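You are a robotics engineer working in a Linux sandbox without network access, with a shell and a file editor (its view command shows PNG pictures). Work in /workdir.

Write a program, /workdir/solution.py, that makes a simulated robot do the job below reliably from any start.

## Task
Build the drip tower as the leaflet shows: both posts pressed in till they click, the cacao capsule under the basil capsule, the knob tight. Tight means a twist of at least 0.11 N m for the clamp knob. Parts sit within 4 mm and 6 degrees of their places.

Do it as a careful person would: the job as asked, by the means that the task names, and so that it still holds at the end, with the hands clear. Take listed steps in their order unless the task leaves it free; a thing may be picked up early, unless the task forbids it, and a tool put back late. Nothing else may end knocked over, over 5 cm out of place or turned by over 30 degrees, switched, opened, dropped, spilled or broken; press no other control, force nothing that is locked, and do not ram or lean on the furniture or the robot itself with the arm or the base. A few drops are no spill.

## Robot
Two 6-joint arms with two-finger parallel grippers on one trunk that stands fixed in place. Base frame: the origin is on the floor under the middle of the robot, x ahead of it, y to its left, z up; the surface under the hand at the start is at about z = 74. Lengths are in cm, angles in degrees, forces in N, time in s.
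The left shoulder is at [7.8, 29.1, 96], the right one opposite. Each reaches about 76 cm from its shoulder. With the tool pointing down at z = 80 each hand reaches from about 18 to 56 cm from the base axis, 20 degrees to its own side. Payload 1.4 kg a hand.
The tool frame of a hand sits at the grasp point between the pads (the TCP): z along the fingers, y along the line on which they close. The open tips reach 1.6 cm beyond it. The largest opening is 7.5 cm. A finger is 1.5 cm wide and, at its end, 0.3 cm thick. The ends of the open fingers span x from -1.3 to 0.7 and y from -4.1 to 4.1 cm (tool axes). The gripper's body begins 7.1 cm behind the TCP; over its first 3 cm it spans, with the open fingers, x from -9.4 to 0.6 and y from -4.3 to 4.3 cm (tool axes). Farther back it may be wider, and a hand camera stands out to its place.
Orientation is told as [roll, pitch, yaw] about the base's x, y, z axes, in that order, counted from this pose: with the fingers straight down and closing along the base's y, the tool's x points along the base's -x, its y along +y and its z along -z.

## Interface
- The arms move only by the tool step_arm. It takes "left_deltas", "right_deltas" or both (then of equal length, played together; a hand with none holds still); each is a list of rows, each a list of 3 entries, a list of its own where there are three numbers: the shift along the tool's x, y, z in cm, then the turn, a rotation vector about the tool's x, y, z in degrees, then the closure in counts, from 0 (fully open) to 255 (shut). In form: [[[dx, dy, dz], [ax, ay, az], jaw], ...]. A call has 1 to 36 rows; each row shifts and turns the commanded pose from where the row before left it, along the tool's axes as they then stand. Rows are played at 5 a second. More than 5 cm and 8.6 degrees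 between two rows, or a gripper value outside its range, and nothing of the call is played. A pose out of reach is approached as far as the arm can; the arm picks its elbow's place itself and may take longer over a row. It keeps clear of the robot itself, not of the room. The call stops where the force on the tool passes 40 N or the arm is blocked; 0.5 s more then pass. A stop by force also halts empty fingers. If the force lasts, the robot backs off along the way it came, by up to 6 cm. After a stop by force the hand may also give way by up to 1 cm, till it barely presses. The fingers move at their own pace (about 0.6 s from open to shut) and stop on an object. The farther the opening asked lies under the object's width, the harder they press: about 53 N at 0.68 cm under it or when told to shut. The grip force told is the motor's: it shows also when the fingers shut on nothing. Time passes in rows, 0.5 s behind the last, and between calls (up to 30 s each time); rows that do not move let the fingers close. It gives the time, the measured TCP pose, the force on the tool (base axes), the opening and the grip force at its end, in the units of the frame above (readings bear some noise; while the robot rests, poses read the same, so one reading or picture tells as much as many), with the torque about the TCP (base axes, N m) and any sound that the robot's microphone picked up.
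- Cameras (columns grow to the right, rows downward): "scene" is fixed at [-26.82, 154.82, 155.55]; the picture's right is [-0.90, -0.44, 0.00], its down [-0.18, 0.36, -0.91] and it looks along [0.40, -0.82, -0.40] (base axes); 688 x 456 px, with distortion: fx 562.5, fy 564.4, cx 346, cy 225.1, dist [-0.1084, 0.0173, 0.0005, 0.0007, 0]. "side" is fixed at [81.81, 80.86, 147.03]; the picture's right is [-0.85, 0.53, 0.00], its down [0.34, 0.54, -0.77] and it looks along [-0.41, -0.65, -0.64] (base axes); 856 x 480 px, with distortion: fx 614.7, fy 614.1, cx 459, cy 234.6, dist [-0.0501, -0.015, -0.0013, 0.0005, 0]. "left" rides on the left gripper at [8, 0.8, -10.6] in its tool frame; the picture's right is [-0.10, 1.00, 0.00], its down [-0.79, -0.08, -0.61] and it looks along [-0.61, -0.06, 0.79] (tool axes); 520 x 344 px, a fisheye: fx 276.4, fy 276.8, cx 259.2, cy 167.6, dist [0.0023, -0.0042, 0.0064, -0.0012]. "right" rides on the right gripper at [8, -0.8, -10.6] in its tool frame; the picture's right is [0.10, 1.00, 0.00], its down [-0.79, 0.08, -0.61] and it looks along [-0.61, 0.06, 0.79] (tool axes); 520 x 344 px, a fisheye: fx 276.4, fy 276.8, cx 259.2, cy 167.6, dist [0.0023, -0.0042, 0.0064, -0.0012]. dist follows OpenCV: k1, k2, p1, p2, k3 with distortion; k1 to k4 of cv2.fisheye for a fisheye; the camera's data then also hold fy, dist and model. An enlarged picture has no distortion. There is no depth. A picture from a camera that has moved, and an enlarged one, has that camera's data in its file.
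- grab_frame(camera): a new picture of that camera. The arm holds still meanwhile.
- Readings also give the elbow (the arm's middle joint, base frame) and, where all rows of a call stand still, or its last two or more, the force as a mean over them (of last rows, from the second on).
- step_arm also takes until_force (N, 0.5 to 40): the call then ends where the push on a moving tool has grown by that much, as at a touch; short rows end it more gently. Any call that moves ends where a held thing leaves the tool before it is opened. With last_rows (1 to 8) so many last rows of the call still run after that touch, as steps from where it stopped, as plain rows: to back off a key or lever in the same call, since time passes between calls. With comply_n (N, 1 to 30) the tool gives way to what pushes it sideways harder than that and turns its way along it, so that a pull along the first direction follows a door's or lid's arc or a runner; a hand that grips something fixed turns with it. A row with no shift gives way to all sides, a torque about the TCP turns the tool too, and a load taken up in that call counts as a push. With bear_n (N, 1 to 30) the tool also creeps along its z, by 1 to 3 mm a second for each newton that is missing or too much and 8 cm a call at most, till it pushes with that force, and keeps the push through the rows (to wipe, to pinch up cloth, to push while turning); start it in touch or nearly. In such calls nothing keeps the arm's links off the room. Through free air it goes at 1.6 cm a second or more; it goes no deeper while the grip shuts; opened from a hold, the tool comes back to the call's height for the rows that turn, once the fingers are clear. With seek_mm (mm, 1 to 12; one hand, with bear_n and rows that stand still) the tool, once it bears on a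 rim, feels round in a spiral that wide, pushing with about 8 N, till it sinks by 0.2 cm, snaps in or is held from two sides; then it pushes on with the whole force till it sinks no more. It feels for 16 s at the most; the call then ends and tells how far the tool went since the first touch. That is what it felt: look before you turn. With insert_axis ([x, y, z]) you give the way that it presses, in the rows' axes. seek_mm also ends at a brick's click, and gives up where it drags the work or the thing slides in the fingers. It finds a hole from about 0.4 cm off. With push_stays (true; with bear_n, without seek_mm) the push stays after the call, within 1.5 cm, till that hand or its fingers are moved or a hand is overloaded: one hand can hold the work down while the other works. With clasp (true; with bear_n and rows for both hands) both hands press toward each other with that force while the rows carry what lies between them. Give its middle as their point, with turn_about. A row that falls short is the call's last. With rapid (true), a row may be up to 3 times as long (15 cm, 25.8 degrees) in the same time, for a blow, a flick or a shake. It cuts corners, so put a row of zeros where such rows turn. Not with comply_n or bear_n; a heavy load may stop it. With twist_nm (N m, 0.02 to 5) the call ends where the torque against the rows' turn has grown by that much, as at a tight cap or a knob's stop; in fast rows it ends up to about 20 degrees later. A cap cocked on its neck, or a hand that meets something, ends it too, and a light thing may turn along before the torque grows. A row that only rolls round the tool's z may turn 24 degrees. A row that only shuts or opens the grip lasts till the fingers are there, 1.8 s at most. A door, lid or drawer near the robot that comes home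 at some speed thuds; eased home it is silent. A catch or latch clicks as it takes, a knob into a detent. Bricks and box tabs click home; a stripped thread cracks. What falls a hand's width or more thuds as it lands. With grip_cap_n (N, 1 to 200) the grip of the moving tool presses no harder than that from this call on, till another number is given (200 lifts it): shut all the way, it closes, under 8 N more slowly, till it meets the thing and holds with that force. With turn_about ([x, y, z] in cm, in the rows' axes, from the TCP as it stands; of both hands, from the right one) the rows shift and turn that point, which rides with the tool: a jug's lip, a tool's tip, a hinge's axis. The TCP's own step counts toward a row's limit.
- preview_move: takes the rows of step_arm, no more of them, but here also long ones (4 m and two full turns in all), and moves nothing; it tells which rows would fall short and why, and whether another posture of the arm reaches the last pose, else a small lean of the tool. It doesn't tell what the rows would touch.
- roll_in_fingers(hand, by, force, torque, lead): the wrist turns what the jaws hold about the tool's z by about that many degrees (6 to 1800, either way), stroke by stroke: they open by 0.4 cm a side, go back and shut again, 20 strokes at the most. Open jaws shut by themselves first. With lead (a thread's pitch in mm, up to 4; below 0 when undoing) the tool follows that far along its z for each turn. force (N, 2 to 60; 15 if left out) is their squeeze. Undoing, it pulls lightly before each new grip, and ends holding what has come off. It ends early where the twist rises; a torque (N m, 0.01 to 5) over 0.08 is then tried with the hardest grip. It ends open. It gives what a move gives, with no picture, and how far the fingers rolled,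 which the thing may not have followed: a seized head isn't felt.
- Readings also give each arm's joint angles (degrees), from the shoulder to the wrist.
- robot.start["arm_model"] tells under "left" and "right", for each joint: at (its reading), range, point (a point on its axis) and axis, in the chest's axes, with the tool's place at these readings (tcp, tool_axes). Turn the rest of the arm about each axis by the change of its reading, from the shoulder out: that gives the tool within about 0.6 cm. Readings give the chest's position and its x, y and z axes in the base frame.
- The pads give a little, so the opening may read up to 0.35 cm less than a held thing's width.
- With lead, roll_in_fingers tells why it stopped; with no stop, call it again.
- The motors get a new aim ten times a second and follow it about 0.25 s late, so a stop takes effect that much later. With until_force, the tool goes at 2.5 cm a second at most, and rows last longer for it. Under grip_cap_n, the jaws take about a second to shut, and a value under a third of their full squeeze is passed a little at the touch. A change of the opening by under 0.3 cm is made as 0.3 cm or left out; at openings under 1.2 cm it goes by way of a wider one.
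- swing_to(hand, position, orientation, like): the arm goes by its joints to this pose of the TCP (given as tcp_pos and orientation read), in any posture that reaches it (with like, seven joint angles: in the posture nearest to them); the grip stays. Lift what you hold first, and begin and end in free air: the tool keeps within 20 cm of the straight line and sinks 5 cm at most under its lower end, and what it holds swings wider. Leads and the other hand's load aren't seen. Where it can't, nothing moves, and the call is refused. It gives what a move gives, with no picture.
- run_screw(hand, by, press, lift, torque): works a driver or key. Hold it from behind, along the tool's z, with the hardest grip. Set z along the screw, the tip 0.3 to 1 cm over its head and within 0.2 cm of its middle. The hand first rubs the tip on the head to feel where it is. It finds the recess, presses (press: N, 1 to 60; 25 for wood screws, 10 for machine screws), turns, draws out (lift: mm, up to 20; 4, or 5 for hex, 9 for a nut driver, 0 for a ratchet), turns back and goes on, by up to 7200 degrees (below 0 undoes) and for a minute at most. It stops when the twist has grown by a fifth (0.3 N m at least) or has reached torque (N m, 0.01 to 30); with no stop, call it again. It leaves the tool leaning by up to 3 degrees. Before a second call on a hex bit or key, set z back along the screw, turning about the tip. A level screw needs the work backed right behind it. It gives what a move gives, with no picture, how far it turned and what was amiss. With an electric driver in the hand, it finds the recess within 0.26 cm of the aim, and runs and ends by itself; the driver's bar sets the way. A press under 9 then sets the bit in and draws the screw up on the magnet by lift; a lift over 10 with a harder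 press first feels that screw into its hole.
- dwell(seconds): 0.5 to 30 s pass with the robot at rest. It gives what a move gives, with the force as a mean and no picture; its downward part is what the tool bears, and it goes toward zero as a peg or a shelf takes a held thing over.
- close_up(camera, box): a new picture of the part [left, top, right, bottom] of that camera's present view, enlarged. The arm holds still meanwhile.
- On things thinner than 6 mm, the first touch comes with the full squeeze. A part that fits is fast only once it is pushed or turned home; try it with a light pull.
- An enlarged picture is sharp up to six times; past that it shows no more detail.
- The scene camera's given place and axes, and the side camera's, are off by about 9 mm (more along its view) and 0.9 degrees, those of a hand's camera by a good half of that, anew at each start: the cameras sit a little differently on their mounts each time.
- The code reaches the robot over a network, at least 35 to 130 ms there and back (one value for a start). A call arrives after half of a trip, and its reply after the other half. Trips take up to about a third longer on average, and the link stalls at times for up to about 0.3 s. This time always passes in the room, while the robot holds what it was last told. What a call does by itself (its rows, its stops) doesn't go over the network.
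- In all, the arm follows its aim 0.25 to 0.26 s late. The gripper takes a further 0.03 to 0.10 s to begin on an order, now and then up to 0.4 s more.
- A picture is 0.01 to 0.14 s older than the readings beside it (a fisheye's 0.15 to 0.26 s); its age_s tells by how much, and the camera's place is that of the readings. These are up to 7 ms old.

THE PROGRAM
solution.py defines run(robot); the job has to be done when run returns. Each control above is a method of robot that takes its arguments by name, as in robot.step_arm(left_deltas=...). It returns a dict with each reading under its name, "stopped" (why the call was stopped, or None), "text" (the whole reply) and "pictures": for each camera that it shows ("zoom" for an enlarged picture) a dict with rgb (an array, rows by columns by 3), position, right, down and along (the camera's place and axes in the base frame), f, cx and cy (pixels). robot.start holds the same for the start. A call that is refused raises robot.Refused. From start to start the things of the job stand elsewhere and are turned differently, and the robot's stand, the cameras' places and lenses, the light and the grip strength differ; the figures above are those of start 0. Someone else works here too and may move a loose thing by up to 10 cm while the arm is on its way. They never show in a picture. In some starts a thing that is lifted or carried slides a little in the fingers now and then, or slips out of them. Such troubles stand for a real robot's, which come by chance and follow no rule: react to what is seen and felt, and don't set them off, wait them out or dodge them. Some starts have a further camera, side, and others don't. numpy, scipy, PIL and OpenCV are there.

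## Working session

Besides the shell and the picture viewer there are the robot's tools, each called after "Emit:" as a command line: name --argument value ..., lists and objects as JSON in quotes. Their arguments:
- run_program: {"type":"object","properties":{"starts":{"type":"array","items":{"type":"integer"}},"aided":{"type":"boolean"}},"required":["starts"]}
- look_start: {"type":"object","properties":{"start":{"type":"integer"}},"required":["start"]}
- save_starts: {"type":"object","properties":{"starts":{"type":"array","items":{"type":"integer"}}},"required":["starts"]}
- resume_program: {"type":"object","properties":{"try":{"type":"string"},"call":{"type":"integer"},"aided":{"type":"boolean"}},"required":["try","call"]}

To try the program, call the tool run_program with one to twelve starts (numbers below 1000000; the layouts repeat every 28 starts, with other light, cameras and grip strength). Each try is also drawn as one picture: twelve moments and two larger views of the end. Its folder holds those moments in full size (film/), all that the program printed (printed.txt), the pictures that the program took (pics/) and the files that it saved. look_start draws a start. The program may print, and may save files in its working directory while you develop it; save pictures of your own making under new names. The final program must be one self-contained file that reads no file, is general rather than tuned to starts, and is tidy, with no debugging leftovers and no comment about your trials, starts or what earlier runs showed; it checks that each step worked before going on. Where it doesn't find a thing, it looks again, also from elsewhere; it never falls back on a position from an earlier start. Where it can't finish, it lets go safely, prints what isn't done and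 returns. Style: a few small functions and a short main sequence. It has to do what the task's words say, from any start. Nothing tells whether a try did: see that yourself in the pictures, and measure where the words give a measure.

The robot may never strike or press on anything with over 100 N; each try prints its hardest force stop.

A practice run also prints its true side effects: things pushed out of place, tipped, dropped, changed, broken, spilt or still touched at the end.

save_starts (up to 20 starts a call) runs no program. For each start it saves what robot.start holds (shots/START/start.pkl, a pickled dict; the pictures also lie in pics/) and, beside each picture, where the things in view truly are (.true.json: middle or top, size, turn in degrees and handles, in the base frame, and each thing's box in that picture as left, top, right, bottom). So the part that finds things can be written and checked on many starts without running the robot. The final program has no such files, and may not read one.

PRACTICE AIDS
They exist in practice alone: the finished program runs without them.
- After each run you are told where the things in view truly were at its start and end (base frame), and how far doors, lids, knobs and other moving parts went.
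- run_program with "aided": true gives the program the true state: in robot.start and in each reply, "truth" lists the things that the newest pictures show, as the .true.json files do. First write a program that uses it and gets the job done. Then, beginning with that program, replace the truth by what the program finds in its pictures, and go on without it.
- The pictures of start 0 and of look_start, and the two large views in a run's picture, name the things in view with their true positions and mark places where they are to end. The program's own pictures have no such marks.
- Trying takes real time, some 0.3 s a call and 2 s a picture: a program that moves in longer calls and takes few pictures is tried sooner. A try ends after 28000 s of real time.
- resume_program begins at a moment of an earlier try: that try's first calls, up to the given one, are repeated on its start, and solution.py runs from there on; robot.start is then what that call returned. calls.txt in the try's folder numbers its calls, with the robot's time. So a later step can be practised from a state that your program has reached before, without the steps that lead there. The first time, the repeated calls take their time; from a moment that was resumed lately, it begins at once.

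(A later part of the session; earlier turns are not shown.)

Emit:
run_program --starts '[140,141,142,143,144,145,146,147,148,149]'

```text
start 140: the program ran to its end; ended at 1891 s after 1119 calls; force stops 0; side effects: none; picture: runs/031_start140/film.png
truly, at the start (base frame, cm): tower base middle [51.5, 11.1, 75.5], turned -119.0 degrees; small flask middle [37.4, 57.1, 77.2], turned -173.0 degrees; drip funnel middle [59.8, 27.5, 79.1], turned -89.0 degrees; small ring arm middle [32.3, 1.6, 74.8], turned -86.0 degrees; large ring arm middle [47.0, -6.2, 74.8], turned 0.0 degrees; infusion glass middle [48.3, 31.2, 77.4], turned -23.0 degrees; stem filter middle [74.6, 35.0, 77.6], turned -162.0 degrees; cacao capsule middle [39.9, -16.1, 75.1], turned -121.0 degrees; basil capsule middle [27.8, -20.6, 75.1], turned 75.0 degrees; drip spreader middle [35.9, 21.3, 74.8], turned -39.0 degrees; rum reservoir middle [41.4, 43.0, 77.7], turned -69.0 degrees; reservoir lid middle [32.2, 45.9, 74.8], turned 99.0 degrees; valve needle middle [63.7, -19.6, 78.5], turned -86.0 degrees; long post middle [62.7, -6.6, 84.0], turned -86.0 degrees; short post middle [63.2, -13.0, 83.0], turned -86.0 degrees; clamp knob middle [44.9, -37.3, 75.3], turned -165.0 degrees
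truly, at the end (base frame, cm): tower base middle [38.2, -2.7, 75.5], turned -173.0 degrees; small flask middle [34.8, -3.2, 79.6], turned 94.0 degrees; drip funnel middle [34.9, -3.2, 83.5], turned -143.0 degrees; small ring arm middle [38.0, -2.7, 89.3], turned -173.0 degrees; large ring arm middle [37.8, -2.8, 99.3], turned -173.0 degrees; infusion glass middle [34.8, -3.2, 89.5], turned -80.0 degrees; stem filter middle [34.7, -3.2, 91.0], turned 144.0 degrees; cacao capsule middle [34.7, -3.2, 88.9], turned -83.0 degrees; basil capsule middle [34.6, -3.2, 91.0], turned 94.0 degrees; drip spreader middle [34.8, -3.2, 93.1], turned -75.0 degrees; rum reservoir middle [34.8, -3.2, 100.0], turned -135.0 degrees; reservoir lid middle [34.8, -3.3, 103.9], turned 2.0 degrees; valve needle middle [34.8, -3.3, 102.3], turned -52.0 degrees; long post middle [43.1, -2.1, 82.5], turned -83.0 degrees; short post middle [43.1, -2.1, 94.7], turned -83.0 degrees; clamp knob middle [43.1, -2.1, 101.4], turned -135.0 degrees

start 141: the program ran to its end; ended at 1734 s after 1072 calls; force stops 0; side effects: none; picture: runs/031_start141/film.png
truly, at the start (base frame, cm): tower base middle [48.4, 6.6, 75.5], turned -167.0 degrees; small flask middle [52.3, 48.5, 77.2], turned -114.0 degrees; drip funnel middle [71.1, 16.2, 79.1], turned -93.0 degrees; small ring arm middle [39.7, -12.2, 74.8], turned -90.0 degrees; large ring arm middle [49.5, -10.0, 74.8], turned -88.0 degrees; infusion glass middle [40.7, 51.9, 77.4], turned -91.0 degrees; stem filter middle [33.1, 30.2, 77.6], turned -171.0 degrees; cacao capsule middle [43.0, -26.9, 75.1], turned 116.0 degrees; basil capsule middle [52.2, -40.9, 75.1], turned -11.0 degrees; drip spreader middle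 [53.6, 22.1, 74.8], turned -80.0 degrees; rum reservoir middle [36.1, 42.6, 77.7], turned 30.0 degrees; reservoir lid middle [46.9, 35.0, 74.8], turned -73.0 degrees; valve needle middle [67.9, -24.1, 78.5], turned -62.0 degrees; long post middle [61.9, -12.5, 84.0], turned -62.0 degrees; short post middle [64.9, -18.3, 83.0], turned -62.0 degrees; clamp knob middle [35.3, -22.8, 75.3], turned -105.0 degrees
truly, at the end (base frame, cm): tower base middle [39.3, -3.8, 75.5], turned -173.0 degrees; small flask middle [36.0, -4.3, 79.6], turned 164.0 degrees; drip funnel middle [36.1, -4.3, 83.5], turned -128.0 degrees; small ring arm middle [39.1, -3.8, 89.3], turned -173.0 degrees; large ring arm middle [39.0, -3.8, 99.3], turned -174.0 degrees; infusion glass middle [35.9, -4.3, 89.5], turned -173.0 degrees; stem filter middle [35.9, -4.3, 91.0], turned 107.0 degrees; cacao capsule middle [35.9, -4.4, 88.9], turned 153.0 degrees; basil capsule middle [35.9, -4.2, 91.0], turned 42.0 degrees; drip spreader middle [35.9, -4.3, 93.1], turned -131.0 degrees; rum reservoir middle [35.8, -4.1, 100.0], turned -52.0 degrees; reservoir lid middle [35.8, -4.1, 103.9], turned -141.0 degrees; valve needle middle [35.8, -4.1, 102.3], turned -22.0 degrees; long post middle [44.3, -3.2, 82.5], turned -83.0 degrees; short post middle [44.3, -3.2, 94.7], turned -83.0 degrees; clamp knob middle [44.3, -3.2, 101.4], turned -117.0 degrees
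small flask: the tower base is not where it was

start 142: the program ran to its end; ended at 1927 s after 1119 calls; force stops 1, the hardest at 40 N; side effects: none; picture: runs/031_start142/film.png
truly, at the start (base frame, cm): tower base middle [53.5, 5.1, 75.5], turned -89.0 degrees; small flask middle [41.4, 18.6, 77.2], turned -42.0 degrees; drip funnel middle [59.3, 22.2, 79.1], turned -92.0 degrees; small ring arm middle [36.1, 1.5, 74.8], turned -178.0 degrees; large ring arm middle [55.2, -18.7, 74.8], turned 29.0 degrees; infusion glass middle [71.7, 40.7, 77.4], turned 133.0 degrees; stem filter middle [47.4, 30.0, 77.6], turned -82.0 degrees; cacao capsule middle [51.3, -34.2, 75.1], turned -100.0 degrees; basil capsule middle [42.7, -39.0, 75.1], turned 55.0 degrees; drip spreader middle [39.3, 36.7, 74.8], turned 109.0 degrees; rum reservoir middle [41.4, 44.0, 77.7], turned 128.0 degrees; reservoir lid middle [52.0, 54.9, 74.8], turned -4.0 degrees; valve needle middle [71.8, -22.5, 78.5], turned -74.0 degrees; long post middle [68.2, -9.9, 84.0], turned -74.0 degrees; short post middle [69.9, -16.2, 83.0], turned -74.0 degrees; clamp knob middle [52.4, -45.6, 75.3], turned -60.0 degrees
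truly, at the end (base frame, cm): tower base middle [38.4, -2.2, 75.5], turned -170.0 degrees; small flask middle [35.1, -2.7, 79.6], turned -80.0 degrees; drip funnel middle [35.1, -2.7, 83.5], turned -125.0 degrees; small ring arm middle [38.1, -2.1, 89.3], turned -171.0 degrees; large ring arm middle [38.0, -2.1, 99.3], turned -171.0 degrees; infusion glass middle [34.9, -2.6, 89.5], turned 66.0 degrees; stem filter middle [34.8, -2.6, 91.0], turned -132.0 degrees; cacao capsule middle [34.9, -2.6, 88.9], turned -56.0 degrees; basil capsule middle [34.9, -2.6, 91.0], turned 109.0 degrees; drip spreader middle [34.9, -2.6, 93.1], turned -3.0 degrees; rum reservoir middle [34.9, -2.6, 100.0], turned 61.0 degrees; reservoir lid middle [34.9, -2.6, 103.9], turned -87.0 degrees; valve needle middle [34.9, -2.5, 102.3], turned -36.0 degrees; long post middle [43.3, -1.3, 82.5], turned -81.0 degrees; short post middle [43.3, -1.3, 94.7], turned -81.0 degrees; clamp knob middle [43.3, -1.3, 101.4], turned -29.0 degrees

start 143: the program ran to its end; ended at 1693 s after 1014 calls; force stops 0; side effects: none; picture: runs/031_start143/film.png
truly, at the start (base frame, cm): tower base middle [43.7, 1.6, 75.5], turned -82.0 degrees; small flask middle [24.2, 20.0, 77.2], turned 64.0 degrees; drip funnel middle [45.3, 17.5, 79.1], turned -89.0 degrees; small ring arm middle [32.4, -45.8, 74.8], turned -97.0 degrees; large ring arm middle [56.8, -11.8, 74.8], turned 91.0 degrees; infusion glass middle [55.8, 33.5, 77.4], turned 1.0 degrees; stem filter middle [60.7, 47.6, 77.6], turned 109.0 degrees; cacao capsule middle [25.6, -11.2, 75.1], turned 74.0 degrees; basil capsule middle [24.9, -20.5, 75.1], turned -169.0 degrees; drip spreader middle [25.0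, -2.1, 74.8], turned -58.0 degrees; rum reservoir middle [33.6, 39.9, 77.7], turned -46.0 degrees; reservoir lid middle [57.0, 18.7, 74.8], turned -157.0 degrees; valve needle middle [47.7, -31.4, 78.5], turned -90.0 degrees; long post middle [47.8, -18.3, 84.0], turned -90.0 degrees; short post middle [47.7, -24.8, 83.0], turned -90.0 degrees; clamp knob middle [29.6, -28.8, 75.3], turned 176.0 degrees
truly, at the end (base frame, cm): tower base middle [39.1, -1.0, 75.5], turned -171.0 degrees; small flask middle [35.7, -1.5, 79.6], turned 29.0 degrees; drip funnel middle [35.8, -1.6, 83.5], turned -127.0 degrees; small ring arm middle [38.9, -1.0, 89.3], turned -171.0 degrees; large ring arm middle [38.7, -1.0, 99.3], turned -172.0 degrees; infusion glass middle [35.7, -1.6, 89.5], turned -48.0 degrees; stem filter middle [35.7, -1.6, 91.0], turned 44.0 degrees; cacao capsule middle [35.7, -1.6, 88.9], turned 113.0 degrees; basil capsule middle [35.6, -1.6, 91.0], turned -144.0 degrees; drip spreader middle [35.7, -1.6, 93.1], turned -94.0 degrees; rum reservoir middle [35.7, -1.3, 100.0], turned -143.0 degrees; reservoir lid middle [35.7, -1.3, 103.9], turned 168.0 degrees; valve needle middle [35.8, -1.3, 102.3], turned -50.0 degrees; long post middle [44.0, -0.2, 82.5], turned -81.0 degrees; short post middle [44.0, -0.2, 94.7], turned -81.0 degrees; clamp knob middle [44.0, -0.2, 101.4], turned -172.0 degrees

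start 144: the program ran to its end; ended at 1785 s after 1060 calls; force stops 0; side effects: none; picture: runs/031_start144/film.png
truly, at the start (base frame, cm): tower base middle [54.6, 4.5, 75.5], turned -173.0 degrees; small flask middle [48.3, 18.7, 77.2], turned -19.0 degrees; drip funnel middle [57.2, 28.0, 79.1], turned -90.0 degrees; small ring arm middle [30.8, -1.0, 74.8], turned 20.0 degrees; large ring arm middle [50.7, -14.8, 74.8], turned -172.0 degrees; infusion glass middle [66.0, 25.9, 77.4], turned 65.0 degrees; stem filter middle [45.4, 40.7, 77.6], turned -148.0 degrees; cacao capsule middle [42.0, -27.8, 75.1], turned -114.0 degrees; basil capsule middle [55.3, -37.1, 75.1], turned -146.0 degrees; drip spreader middle [35.9, 9.0, 74.8], turned -85.0 degrees; rum reservoir middle [47.2, 52.4, 77.7], turned 30.0 degrees; reservoir lid middle [35.5, 20.7, 74.8], turned -146.0 degrees; valve needle middle [66.6, -20.4, 78.5], turned -99.0 degrees; long post middle [68.6, -7.4, 84.0], turned -99.0 degrees; short post middle [67.6, -13.8, 83.0], turned -99.0 degrees; clamp knob middle [30.7, -30.2, 75.3], turned 38.0 degrees
truly, at the end (base frame, cm): tower base middle [41.3, -2.0, 75.5], turned -178.0 degrees; small flask middle [37.7, -2.3, 79.6], turned -46.0 degrees; drip funnel middle [37.8, -2.3, 83.5], turned -133.0 degrees; small ring arm middle [41.1, -2.0, 89.3], turned -178.0 degrees; large ring arm middle [40.9, -2.1, 99.3], turned -177.0 degrees; infusion glass middle [37.8, -2.2, 89.5], turned 9.0 degrees; stem filter middle [37.8, -2.2, 91.0], turned 155.0 degrees; cacao capsule middle [37.8, -2.2, 88.9], turned -62.0 degrees; basil capsule middle [37.8, -2.2, 91.0], turned -98.0 degrees; drip spreader middle [37.8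, -2.1, 93.1], turned -64.0 degrees; rum reservoir middle [37.9, -2.2, 100.0], turned -43.0 degrees; reservoir lid middle [37.8, -2.2, 103.9], turned -158.0 degrees; valve needle middle [37.9, -2.2, 102.3], turned -58.0 degrees; long post middle [46.3, -1.9, 82.5], turned -88.0 degrees; short post middle [46.2, -1.9, 94.7], turned -87.0 degrees; clamp knob middle [46.2, -1.9, 101.4], turned 50.0 degrees
infusion glass: stopped in row 7 (left hand): the held thing left the tool; the commanded pose is now the measured one
drip spreader: there is no free way for the right arm

start 145: the program ran to its end; ended at 1733 s after 1073 calls; force stops 0; side effects: none; picture: runs/031_start145/film.png
truly, at the start (base frame, cm): tower base middle [55.0, 5.7, 75.5], turned 102.0 degrees; small flask middle [30.2, 33.8, 77.2], turned 179.0 degrees; drip funnel middle [54.8, 23.1, 79.1], turned -90.0 degrees; small ring arm middle [32.4, -25.8, 74.8], turned 85.0 degrees; large ring arm middle [49.3, -20.7, 74.8], turned 119.0 degrees; infusion glass middle [66.8, 34.3, 77.4], turned 119.0 degrees; stem filter middle [41.5, 30.5, 77.6], turned 22.0 degrees; cacao capsule middle [54.9, -45.1, 75.1], turned -77.0 degrees; basil capsule middle [49.8, -35.2, 75.1], turned -30.0 degrees; drip spreader middle [37.4, 15.5, 74.8], turned -161.0 degrees; rum reservoir middle [39.1, 49.5, 77.4], turned -23.0 degrees; reservoir lid middle [42.1, 53.3, 74.8], turned 15.0 degrees; valve needle middle [61.9, -26.4, 78.5], turned -109.0 degrees; long post middle [66.1, -13.9, 84.0], turned -109.0 degrees; short post middle [64.0, -20.1, 83.0], turned -109.0 degrees; clamp knob middle [40.3, -34.3, 75.3], turned -121.0 degrees
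truly, at the end (base frame, cm): tower base middle [39.1, -4.2, 75.5], turned 173.0 degrees; small flask middle [35.8, -3.9, 79.6], turned 129.0 degrees; drip funnel middle [35.8, -3.9, 83.5], turned -126.0 degrees; small ring arm middle [38.9, -4.2, 89.3], turned 174.0 degrees; large ring arm middle [38.8, -4.2, 99.3], turned 174.0 degrees; infusion glass middle [35.7, -4.0, 89.5], turned 21.0 degrees; stem filter middle [35.6, -4.0, 91.0], turned -27.0 degrees; cacao capsule middle [35.6, -4.0, 88.9], turned -29.0 degrees; basil capsule middle [35.7, -4.0, 91.0], turned 25.0 degrees; drip spreader middle [35.7, -3.9, 93.1], turned 179.0 degrees; rum reservoir middle [35.7, -3.8, 100.0], turned -32.0 degrees; reservoir lid middle [35.7, -3.7, 103.9], turned -66.0 degrees; valve needle middle [35.8, -3.7, 102.3], turned -66.0 degrees; long post middle [44.1, -4.8, 82.5], turned -96.0 degrees; short post middle [44.1, -4.8, 94.7], turned -96.0 degrees; clamp knob middle [44.1, -4.8, 101.4], turned -104.0 degrees
infusion glass: the infusion glass is not where it was
infusion glass: the infusion glass cannot be set down as it is held
infusion glass: the infusion glass cannot be set down as it is held

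start 146: the program ran to its end; ended at 1791 s after 1095 calls; force stops 0; side effects: none; picture: runs/031_start146/film.png
truly, at the start (base frame, cm): tower base middle [49.3, 10.6, 75.5], turned 175.0 degrees; small flask middle [48.0, -5.3, 77.2], turned 1.0 degrees; drip funnel middle [52.6, 23.1, 79.1], turned -106.0 degrees; small ring arm middle [38.1, -20.6, 74.8], turned 86.0 degrees; large ring arm middle [25.1, -9.0, 74.8], turned -89.0 degrees; infusion glass middle [61.3, 25.1, 77.4], turned 133.0 degrees; stem filter middle [47.0, 52.0, 77.6], turned 76.0 degrees; cacao capsule middle [65.2, -15.7, 75.1], turned -34.0 degrees; basil capsule middle [56.5, -36.3, 75.1], turned 47.0 degrees; drip spreader middle [33.8, 25.9, 74.8], turned 87.0 degrees; rum reservoir middle [36.4, 38.3, 77.7], turned -156.0 degrees; reservoir lid middle [29.0, 17.3, 74.8], turned -176.0 degrees; valve needle middle [49.7, -27.1, 78.5], turned -106.0 degrees; long post middle [53.2, -14.4, 84.0], turned -106.0 degrees; short post middle [51.5, -20.7, 83.0], turned -106.0 degrees; clamp knob middle [38.3, -1.8, 75.3], turned 175.0 degrees
truly, at the end (base frame, cm): tower base middle [40.0, -0.7, 75.5], turned -178.0 degrees; small flask middle [36.7, -0.8, 79.6], turned 17.0 degrees; drip funnel middle [36.7, -0.8, 83.5], turned -148.0 degrees; small ring arm middle [39.8, -0.8, 89.3], turned -177.0 degrees; large ring arm middle [39.7, -0.8, 99.3], turned -177.0 degrees; infusion glass middle [36.6, -1.0, 89.5], turned 91.0 degrees; stem filter middle [36.6, -1.0, 91.0], turned -2.0 degrees; cacao capsule middle [36.5, -1.0, 88.9], turned -16.0 degrees; basil capsule middle [36.5, -0.9, 91.0], turned 93.0 degrees; drip spreader middle [36.6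, -1.0, 93.1], turned 59.0 degrees; rum reservoir middle [36.6, -0.9, 100.0], turned 145.0 degrees; reservoir lid middle [36.6, -0.9, 103.9], turned 154.0 degrees; valve needle middle [36.6, -1.0, 102.3], turned -57.0 degrees; long post middle [45.0, -0.5, 82.5], turned -87.0 degrees; short post middle [45.0, -0.5, 94.7], turned -87.0 degrees; clamp knob middle [45.0, -0.5, 101.4], turned 143.0 degrees
small flask: the small flask is not where it was

start 147: the program ran to its end; ended at 2173 s after 1161 calls; force stops 0; side effects: none; picture: runs/031_start147/film.png
truly, at the start (base frame, cm): tower base middle [70.7, 6.0, 75.5], turned -88.0 degrees; small flask middle [35.9, 9.4, 77.2], turned -19.0 degrees; drip funnel middle [55.4, 29.1, 79.1], turned -107.0 degrees; small ring arm middle [49.7, 0.7, 74.8], turned -10.0 degrees; large ring arm middle [45.9, -21.1, 74.8], turned -100.0 degrees; infusion glass middle [71.8, 37.1, 77.4], turned 64.0 degrees; stem filter middle [50.1, 12.2, 77.6], turned 89.0 degrees; cacao capsule middle [36.8, -33.2, 75.1], turned 93.0 degrees; basil capsule middle [32.4, -10.6, 75.1], turned -124.0 degrees; drip spreader middle [35.5, 20.6, 74.8], turned -91.0 degrees; rum reservoir middle [37.1, 29.9, 77.7], turned 102.0 degrees; reservoir lid middle [44.5, 27.5, 74.8], turned -67.0 degrees; valve needle middle [61.7, -24.7, 78.5], turned -100.0 degrees; long post middle [64.0, -11.8, 84.0], turned -100.0 degrees; short post middle [62.8, -18.2, 83.0], turned -100.0 degrees; clamp knob middle [44.1, -34.9, 75.3], turned 151.0 degrees
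truly, at the end (base frame, cm): tower base middle [39.5, -2.9, 75.5], turned -170.0 degrees; small flask middle [36.2, -3.6, 79.6], turned -38.0 degrees; drip funnel middle [36.2, -3.6, 83.5], turned -154.0 degrees; small ring arm middle [39.4, -3.0, 89.3], turned -169.0 degrees; large ring arm middle [39.2, -3.2, 99.3], turned -168.0 degrees; infusion glass middle [36.2, -3.6, 89.5], turned 15.0 degrees; stem filter middle [36.1, -3.6, 91.0], turned 68.0 degrees; cacao capsule middle [36.1, -3.6, 88.9], turned 162.0 degrees; basil capsule middle [36.0, -3.6, 91.0], turned -96.0 degrees; drip spreader middle [36.1, -3.5, 93.1], turned -125.0 degrees; rum reservoir middle [36.3, -3.9, 100.0], turned 53.0 degrees; reservoir lid middle [36.3, -4.0, 103.9], turned -117.0 degrees; valve needle middle [36.3, -4.0, 102.3], turned -64.0 degrees; long post middle [44.5, -2.0, 82.5], turned -79.0 degrees; short post middle [44.5, -2.0, 94.7], turned -77.0 degrees; clamp knob middle [44.4, -2.0, 101.4], turned -174.0 degrees
small flask: the basil capsule is not where it was

start 148: the program ran to its end; ended at 1809 s after 1045 calls; force stops 0; side effects: none; picture: runs/031_start148/film.png
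truly, at the start (base frame, cm): tower base middle [56.4, -2.9, 75.5], turned -180.0 degrees; small flask middle [33.2, 7.8, 77.2], turned 162.0 degrees; drip funnel middle [59.3, 10.4, 79.1], turned -82.0 degrees; small ring arm middle [31.4, -18.7, 74.8], turned 98.0 degrees; large ring arm middle [45.3, -28.9, 74.8], turned 162.0 degrees; infusion glass middle [41.6, 29.2, 77.4], turned -125.0 degrees; stem filter middle [38.6, -4.8, 77.6], turned -45.0 degrees; cacao capsule middle [67.5, -19.3, 75.1], turned -169.0 degrees; basil capsule middle [39.7, -43.7, 75.1], turned -144.0 degrees; drip spreader middle [46.0, 9.9, 74.8], turned -157.0 degrees; rum reservoir middle [54.3, 41.4, 77.7], turned -37.0 degrees; reservoir lid middle [43.2, 18.8, 74.8], turned 151.0 degrees; valve needle middle [58.2, -37.6, 78.5], turned -90.0 degrees; long post middle [58.2, -24.5, 84.0], turned -90.0 degrees; short post middle [58.2, -31.0, 83.0], turned -90.0 degrees; clamp knob middle [50.8, -18.1, 75.3], turned -56.0 degrees
truly, at the end (base frame, cm): tower base middle [40.5, -4.2, 75.5], turned -177.0 degrees; small flask middle [37.1, -4.4, 79.6], turned 150.0 degrees; drip funnel middle [37.2, -4.4, 83.5], turned -102.0 degrees; small ring arm middle [40.3, -4.3, 89.3], turned -177.0 degrees; large ring arm middle [40.2, -4.4, 99.3], turned -176.0 degrees; infusion glass middle [37.0, -4.4, 89.5], turned 174.0 degrees; stem filter middle [36.9, -4.4, 91.0], turned -49.0 degrees; cacao capsule middle [37.0, -4.4, 88.9], turned -120.0 degrees; basil capsule middle [36.9, -4.3, 91.0], turned -116.0 degrees; drip spreader middle [37.0, -4.4, 93.1], turned -171.0 degrees; rum reservoir middle [36.9, -4.6, 100.0], turned -108.0 degrees; reservoir lid middle [36.9, -4.6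, 103.9], turned 139.0 degrees; valve needle middle [36.8, -4.7, 102.3], turned -30.0 degrees; long post middle [45.5, -4.0, 82.5], turned -87.0 degrees; short post middle [45.5, -4.0, 94.7], turned -85.0 degrees; clamp knob middle [45.5, -4.0, 101.4], turned -57.0 degrees

start 149: the program ran to its end; ended at 1839 s after 1127 calls; force stops 0; side effects: none; picture: runs/031_start149/film.png
truly, at the start (base frame, cm): tower base middle [32.5, 14.3, 75.5], turned 179.0 degrees; small flask middle [25.7, 25.3, 77.2], turned -167.0 degrees; drip funnel middle [56.1, 30.6, 79.1], turned -107.0 degrees; small ring arm middle [34.0, -29.3, 74.8], turned -53.0 degrees; large ring arm middle [56.4, 7.9, 74.8], turned -4.0 degrees; infusion glass middle [42.7, 35.8, 77.4], turned 85.0 degrees; stem filter middle [57.2, 18.3, 77.6], turned -146.0 degrees; cacao capsule middle [40.1, -12.6, 75.1], turned 47.0 degrees; basil capsule middle [40.0, -4.1, 75.1], turned -21.0 degrees; drip spreader middle [33.0, 36.5, 74.8], turned -164.0 degrees; rum reservoir middle [35.8, 53.1, 77.7], turned 71.0 degrees; reservoir lid middle [45.9, 25.7, 74.8], turned 15.0 degrees; valve needle middle [52.6, -24.4, 78.5], turned -124.0 degrees; long post middle [59.9, -13.4, 84.0], turned -124.0 degrees; short post middle [56.3, -18.8, 83.0], turned -124.0 degrees; clamp knob middle [63.5, -35.6, 75.3], turned 149.0 degrees
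truly, at the end (base frame, cm): tower base middle [37.8, -0.9, 75.5], turned 179.0 degrees; small flask middle [34.3, -0.8, 79.6], turned 172.0 degrees; drip funnel middle [34.4, -0.8, 83.5], turned -150.0 degrees; small ring arm middle [37.6, -0.9, 89.3], turned 179.0 degrees; large ring arm middle [37.5, -0.9, 99.3], turned 179.0 degrees; infusion glass middle [34.4, -0.8, 89.5], turned 19.0 degrees; stem filter middle [34.4, -0.8, 91.0], turned -178.0 degrees; cacao capsule middle [34.4, -0.9, 88.9], turned 63.0 degrees; basil capsule middle [34.5, -0.8, 91.0], turned -4.0 degrees; drip spreader middle [34.4, -0.9, 93.1], turned 119.0 degrees; rum reservoir middle [34.3, -0.7, 100.0], turned -8.0 degrees; reservoir lid middle [34.3, -0.7, 103.9], turned -17.0 degrees; valve needle middle [34.4, -0.6, 102.3], turned -76.0 degrees; long post middle [42.8, -1.0, 82.5], turned 179.0 degrees; short post middle [42.8, -1.0, 94.7], turned -91.0 degrees; clamp knob middle [42.8, -1.0, 101.4], turned 167.0 degrees
large ring arm: stopped in row 5 (left hand): the held thing left the tool; the commanded pose is now the measured one
large ring arm: the large ring arm cannot be set down as it is held
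```

```bash
cd /workdir; cmp solution.py tmp/final_v1.py && echo same; ls runs/031_start140 | head -20; head -c 1500 runs/031_start140/calls.txt; echo; grep -n -i -E 'snap|click|torque|stopped' runs/031_start140/calls.txt | cut -c1-260 | head -30
```

```text
same
calls.txt
film
film.png
pics
printed.txt
solution.py
1 3.4 s step_arm
2 5.5 s step_arm
3 7.1 s step_arm
4 8.2 s dwell
5 8.3 s grab_frame
6 8.4 s close_up
7 8.6 s close_up
8 11.8 s step_arm
9 12.9 s dwell
10 13.0 s grab_frame
11 13.1 s close_up
12 13.4 s close_up
13 15.7 s step_arm
14 16.8 s dwell
15 16.9 s grab_frame
16 17.0 s close_up
17 17.1 s close_up
18 19.2 s step_arm
19 20.3 s dwell
20 20.4 s grab_frame
21 20.7 s close_up
22 20.8 s close_up
23 23.0 s step_arm
24 24.1 s dwell
25 24.2 s grab_frame
26 24.3 s close_up
27 24.4 s close_up
28 26.2 s step_arm
29 27.4 s dwell
30 27.5 s grab_frame
31 27.6 s close_up
32 27.7 s close_up
33 29.8 s step_arm
34 30.9 s dwell
35 31.0 s grab_frame
36 31.1 s close_up
37 31.3 s close_up
38 33.2 s step_arm
39 34.3 s dwell
40 34.5 s grab_frame
41 34.6 s close_up
42 34.7 s close_up
43 36.4 s step_arm
44 37.5 s dwell
45 37.7 s grab_frame
46 37.8 s close_up
47 37.9 s close_up
48 40.0 s step_arm
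49 41.7 s step_arm
50 43.0 s dwell
51 43.1 s grab_frame
52 43.2 s close_up
53 43.3 s close_up
54 46.5 s step_arm
55 47.7 s dwell
56 47.8 s grab_frame
57 48.0 s close_up
58 48.1 s close_up
59 50.3 s step_arm
60 51.5 s dwell
61 51.5 s grab_frame
62 51.7 s close_up
63 51.8 s close_up
64 53.7 s step_arm
65 54.8 s dwell
66 54.9 s grab_frame
67 55.2 s close_up
68 55.3 s close_up
69 57.4 s step_arm
70 58.5 s dwell
71 58.5 s grab_frame
72 58.7 s close_up
73 58.8 s close_up
74 60.6 s step_arm
75 61.7 s dwell
76 61.8 s grab_frame
77 61.9 s close_up
78 62.1 s close_up
79 64.1 s step_arm
80 65.2 s dwell
81 65.3 s grab
```

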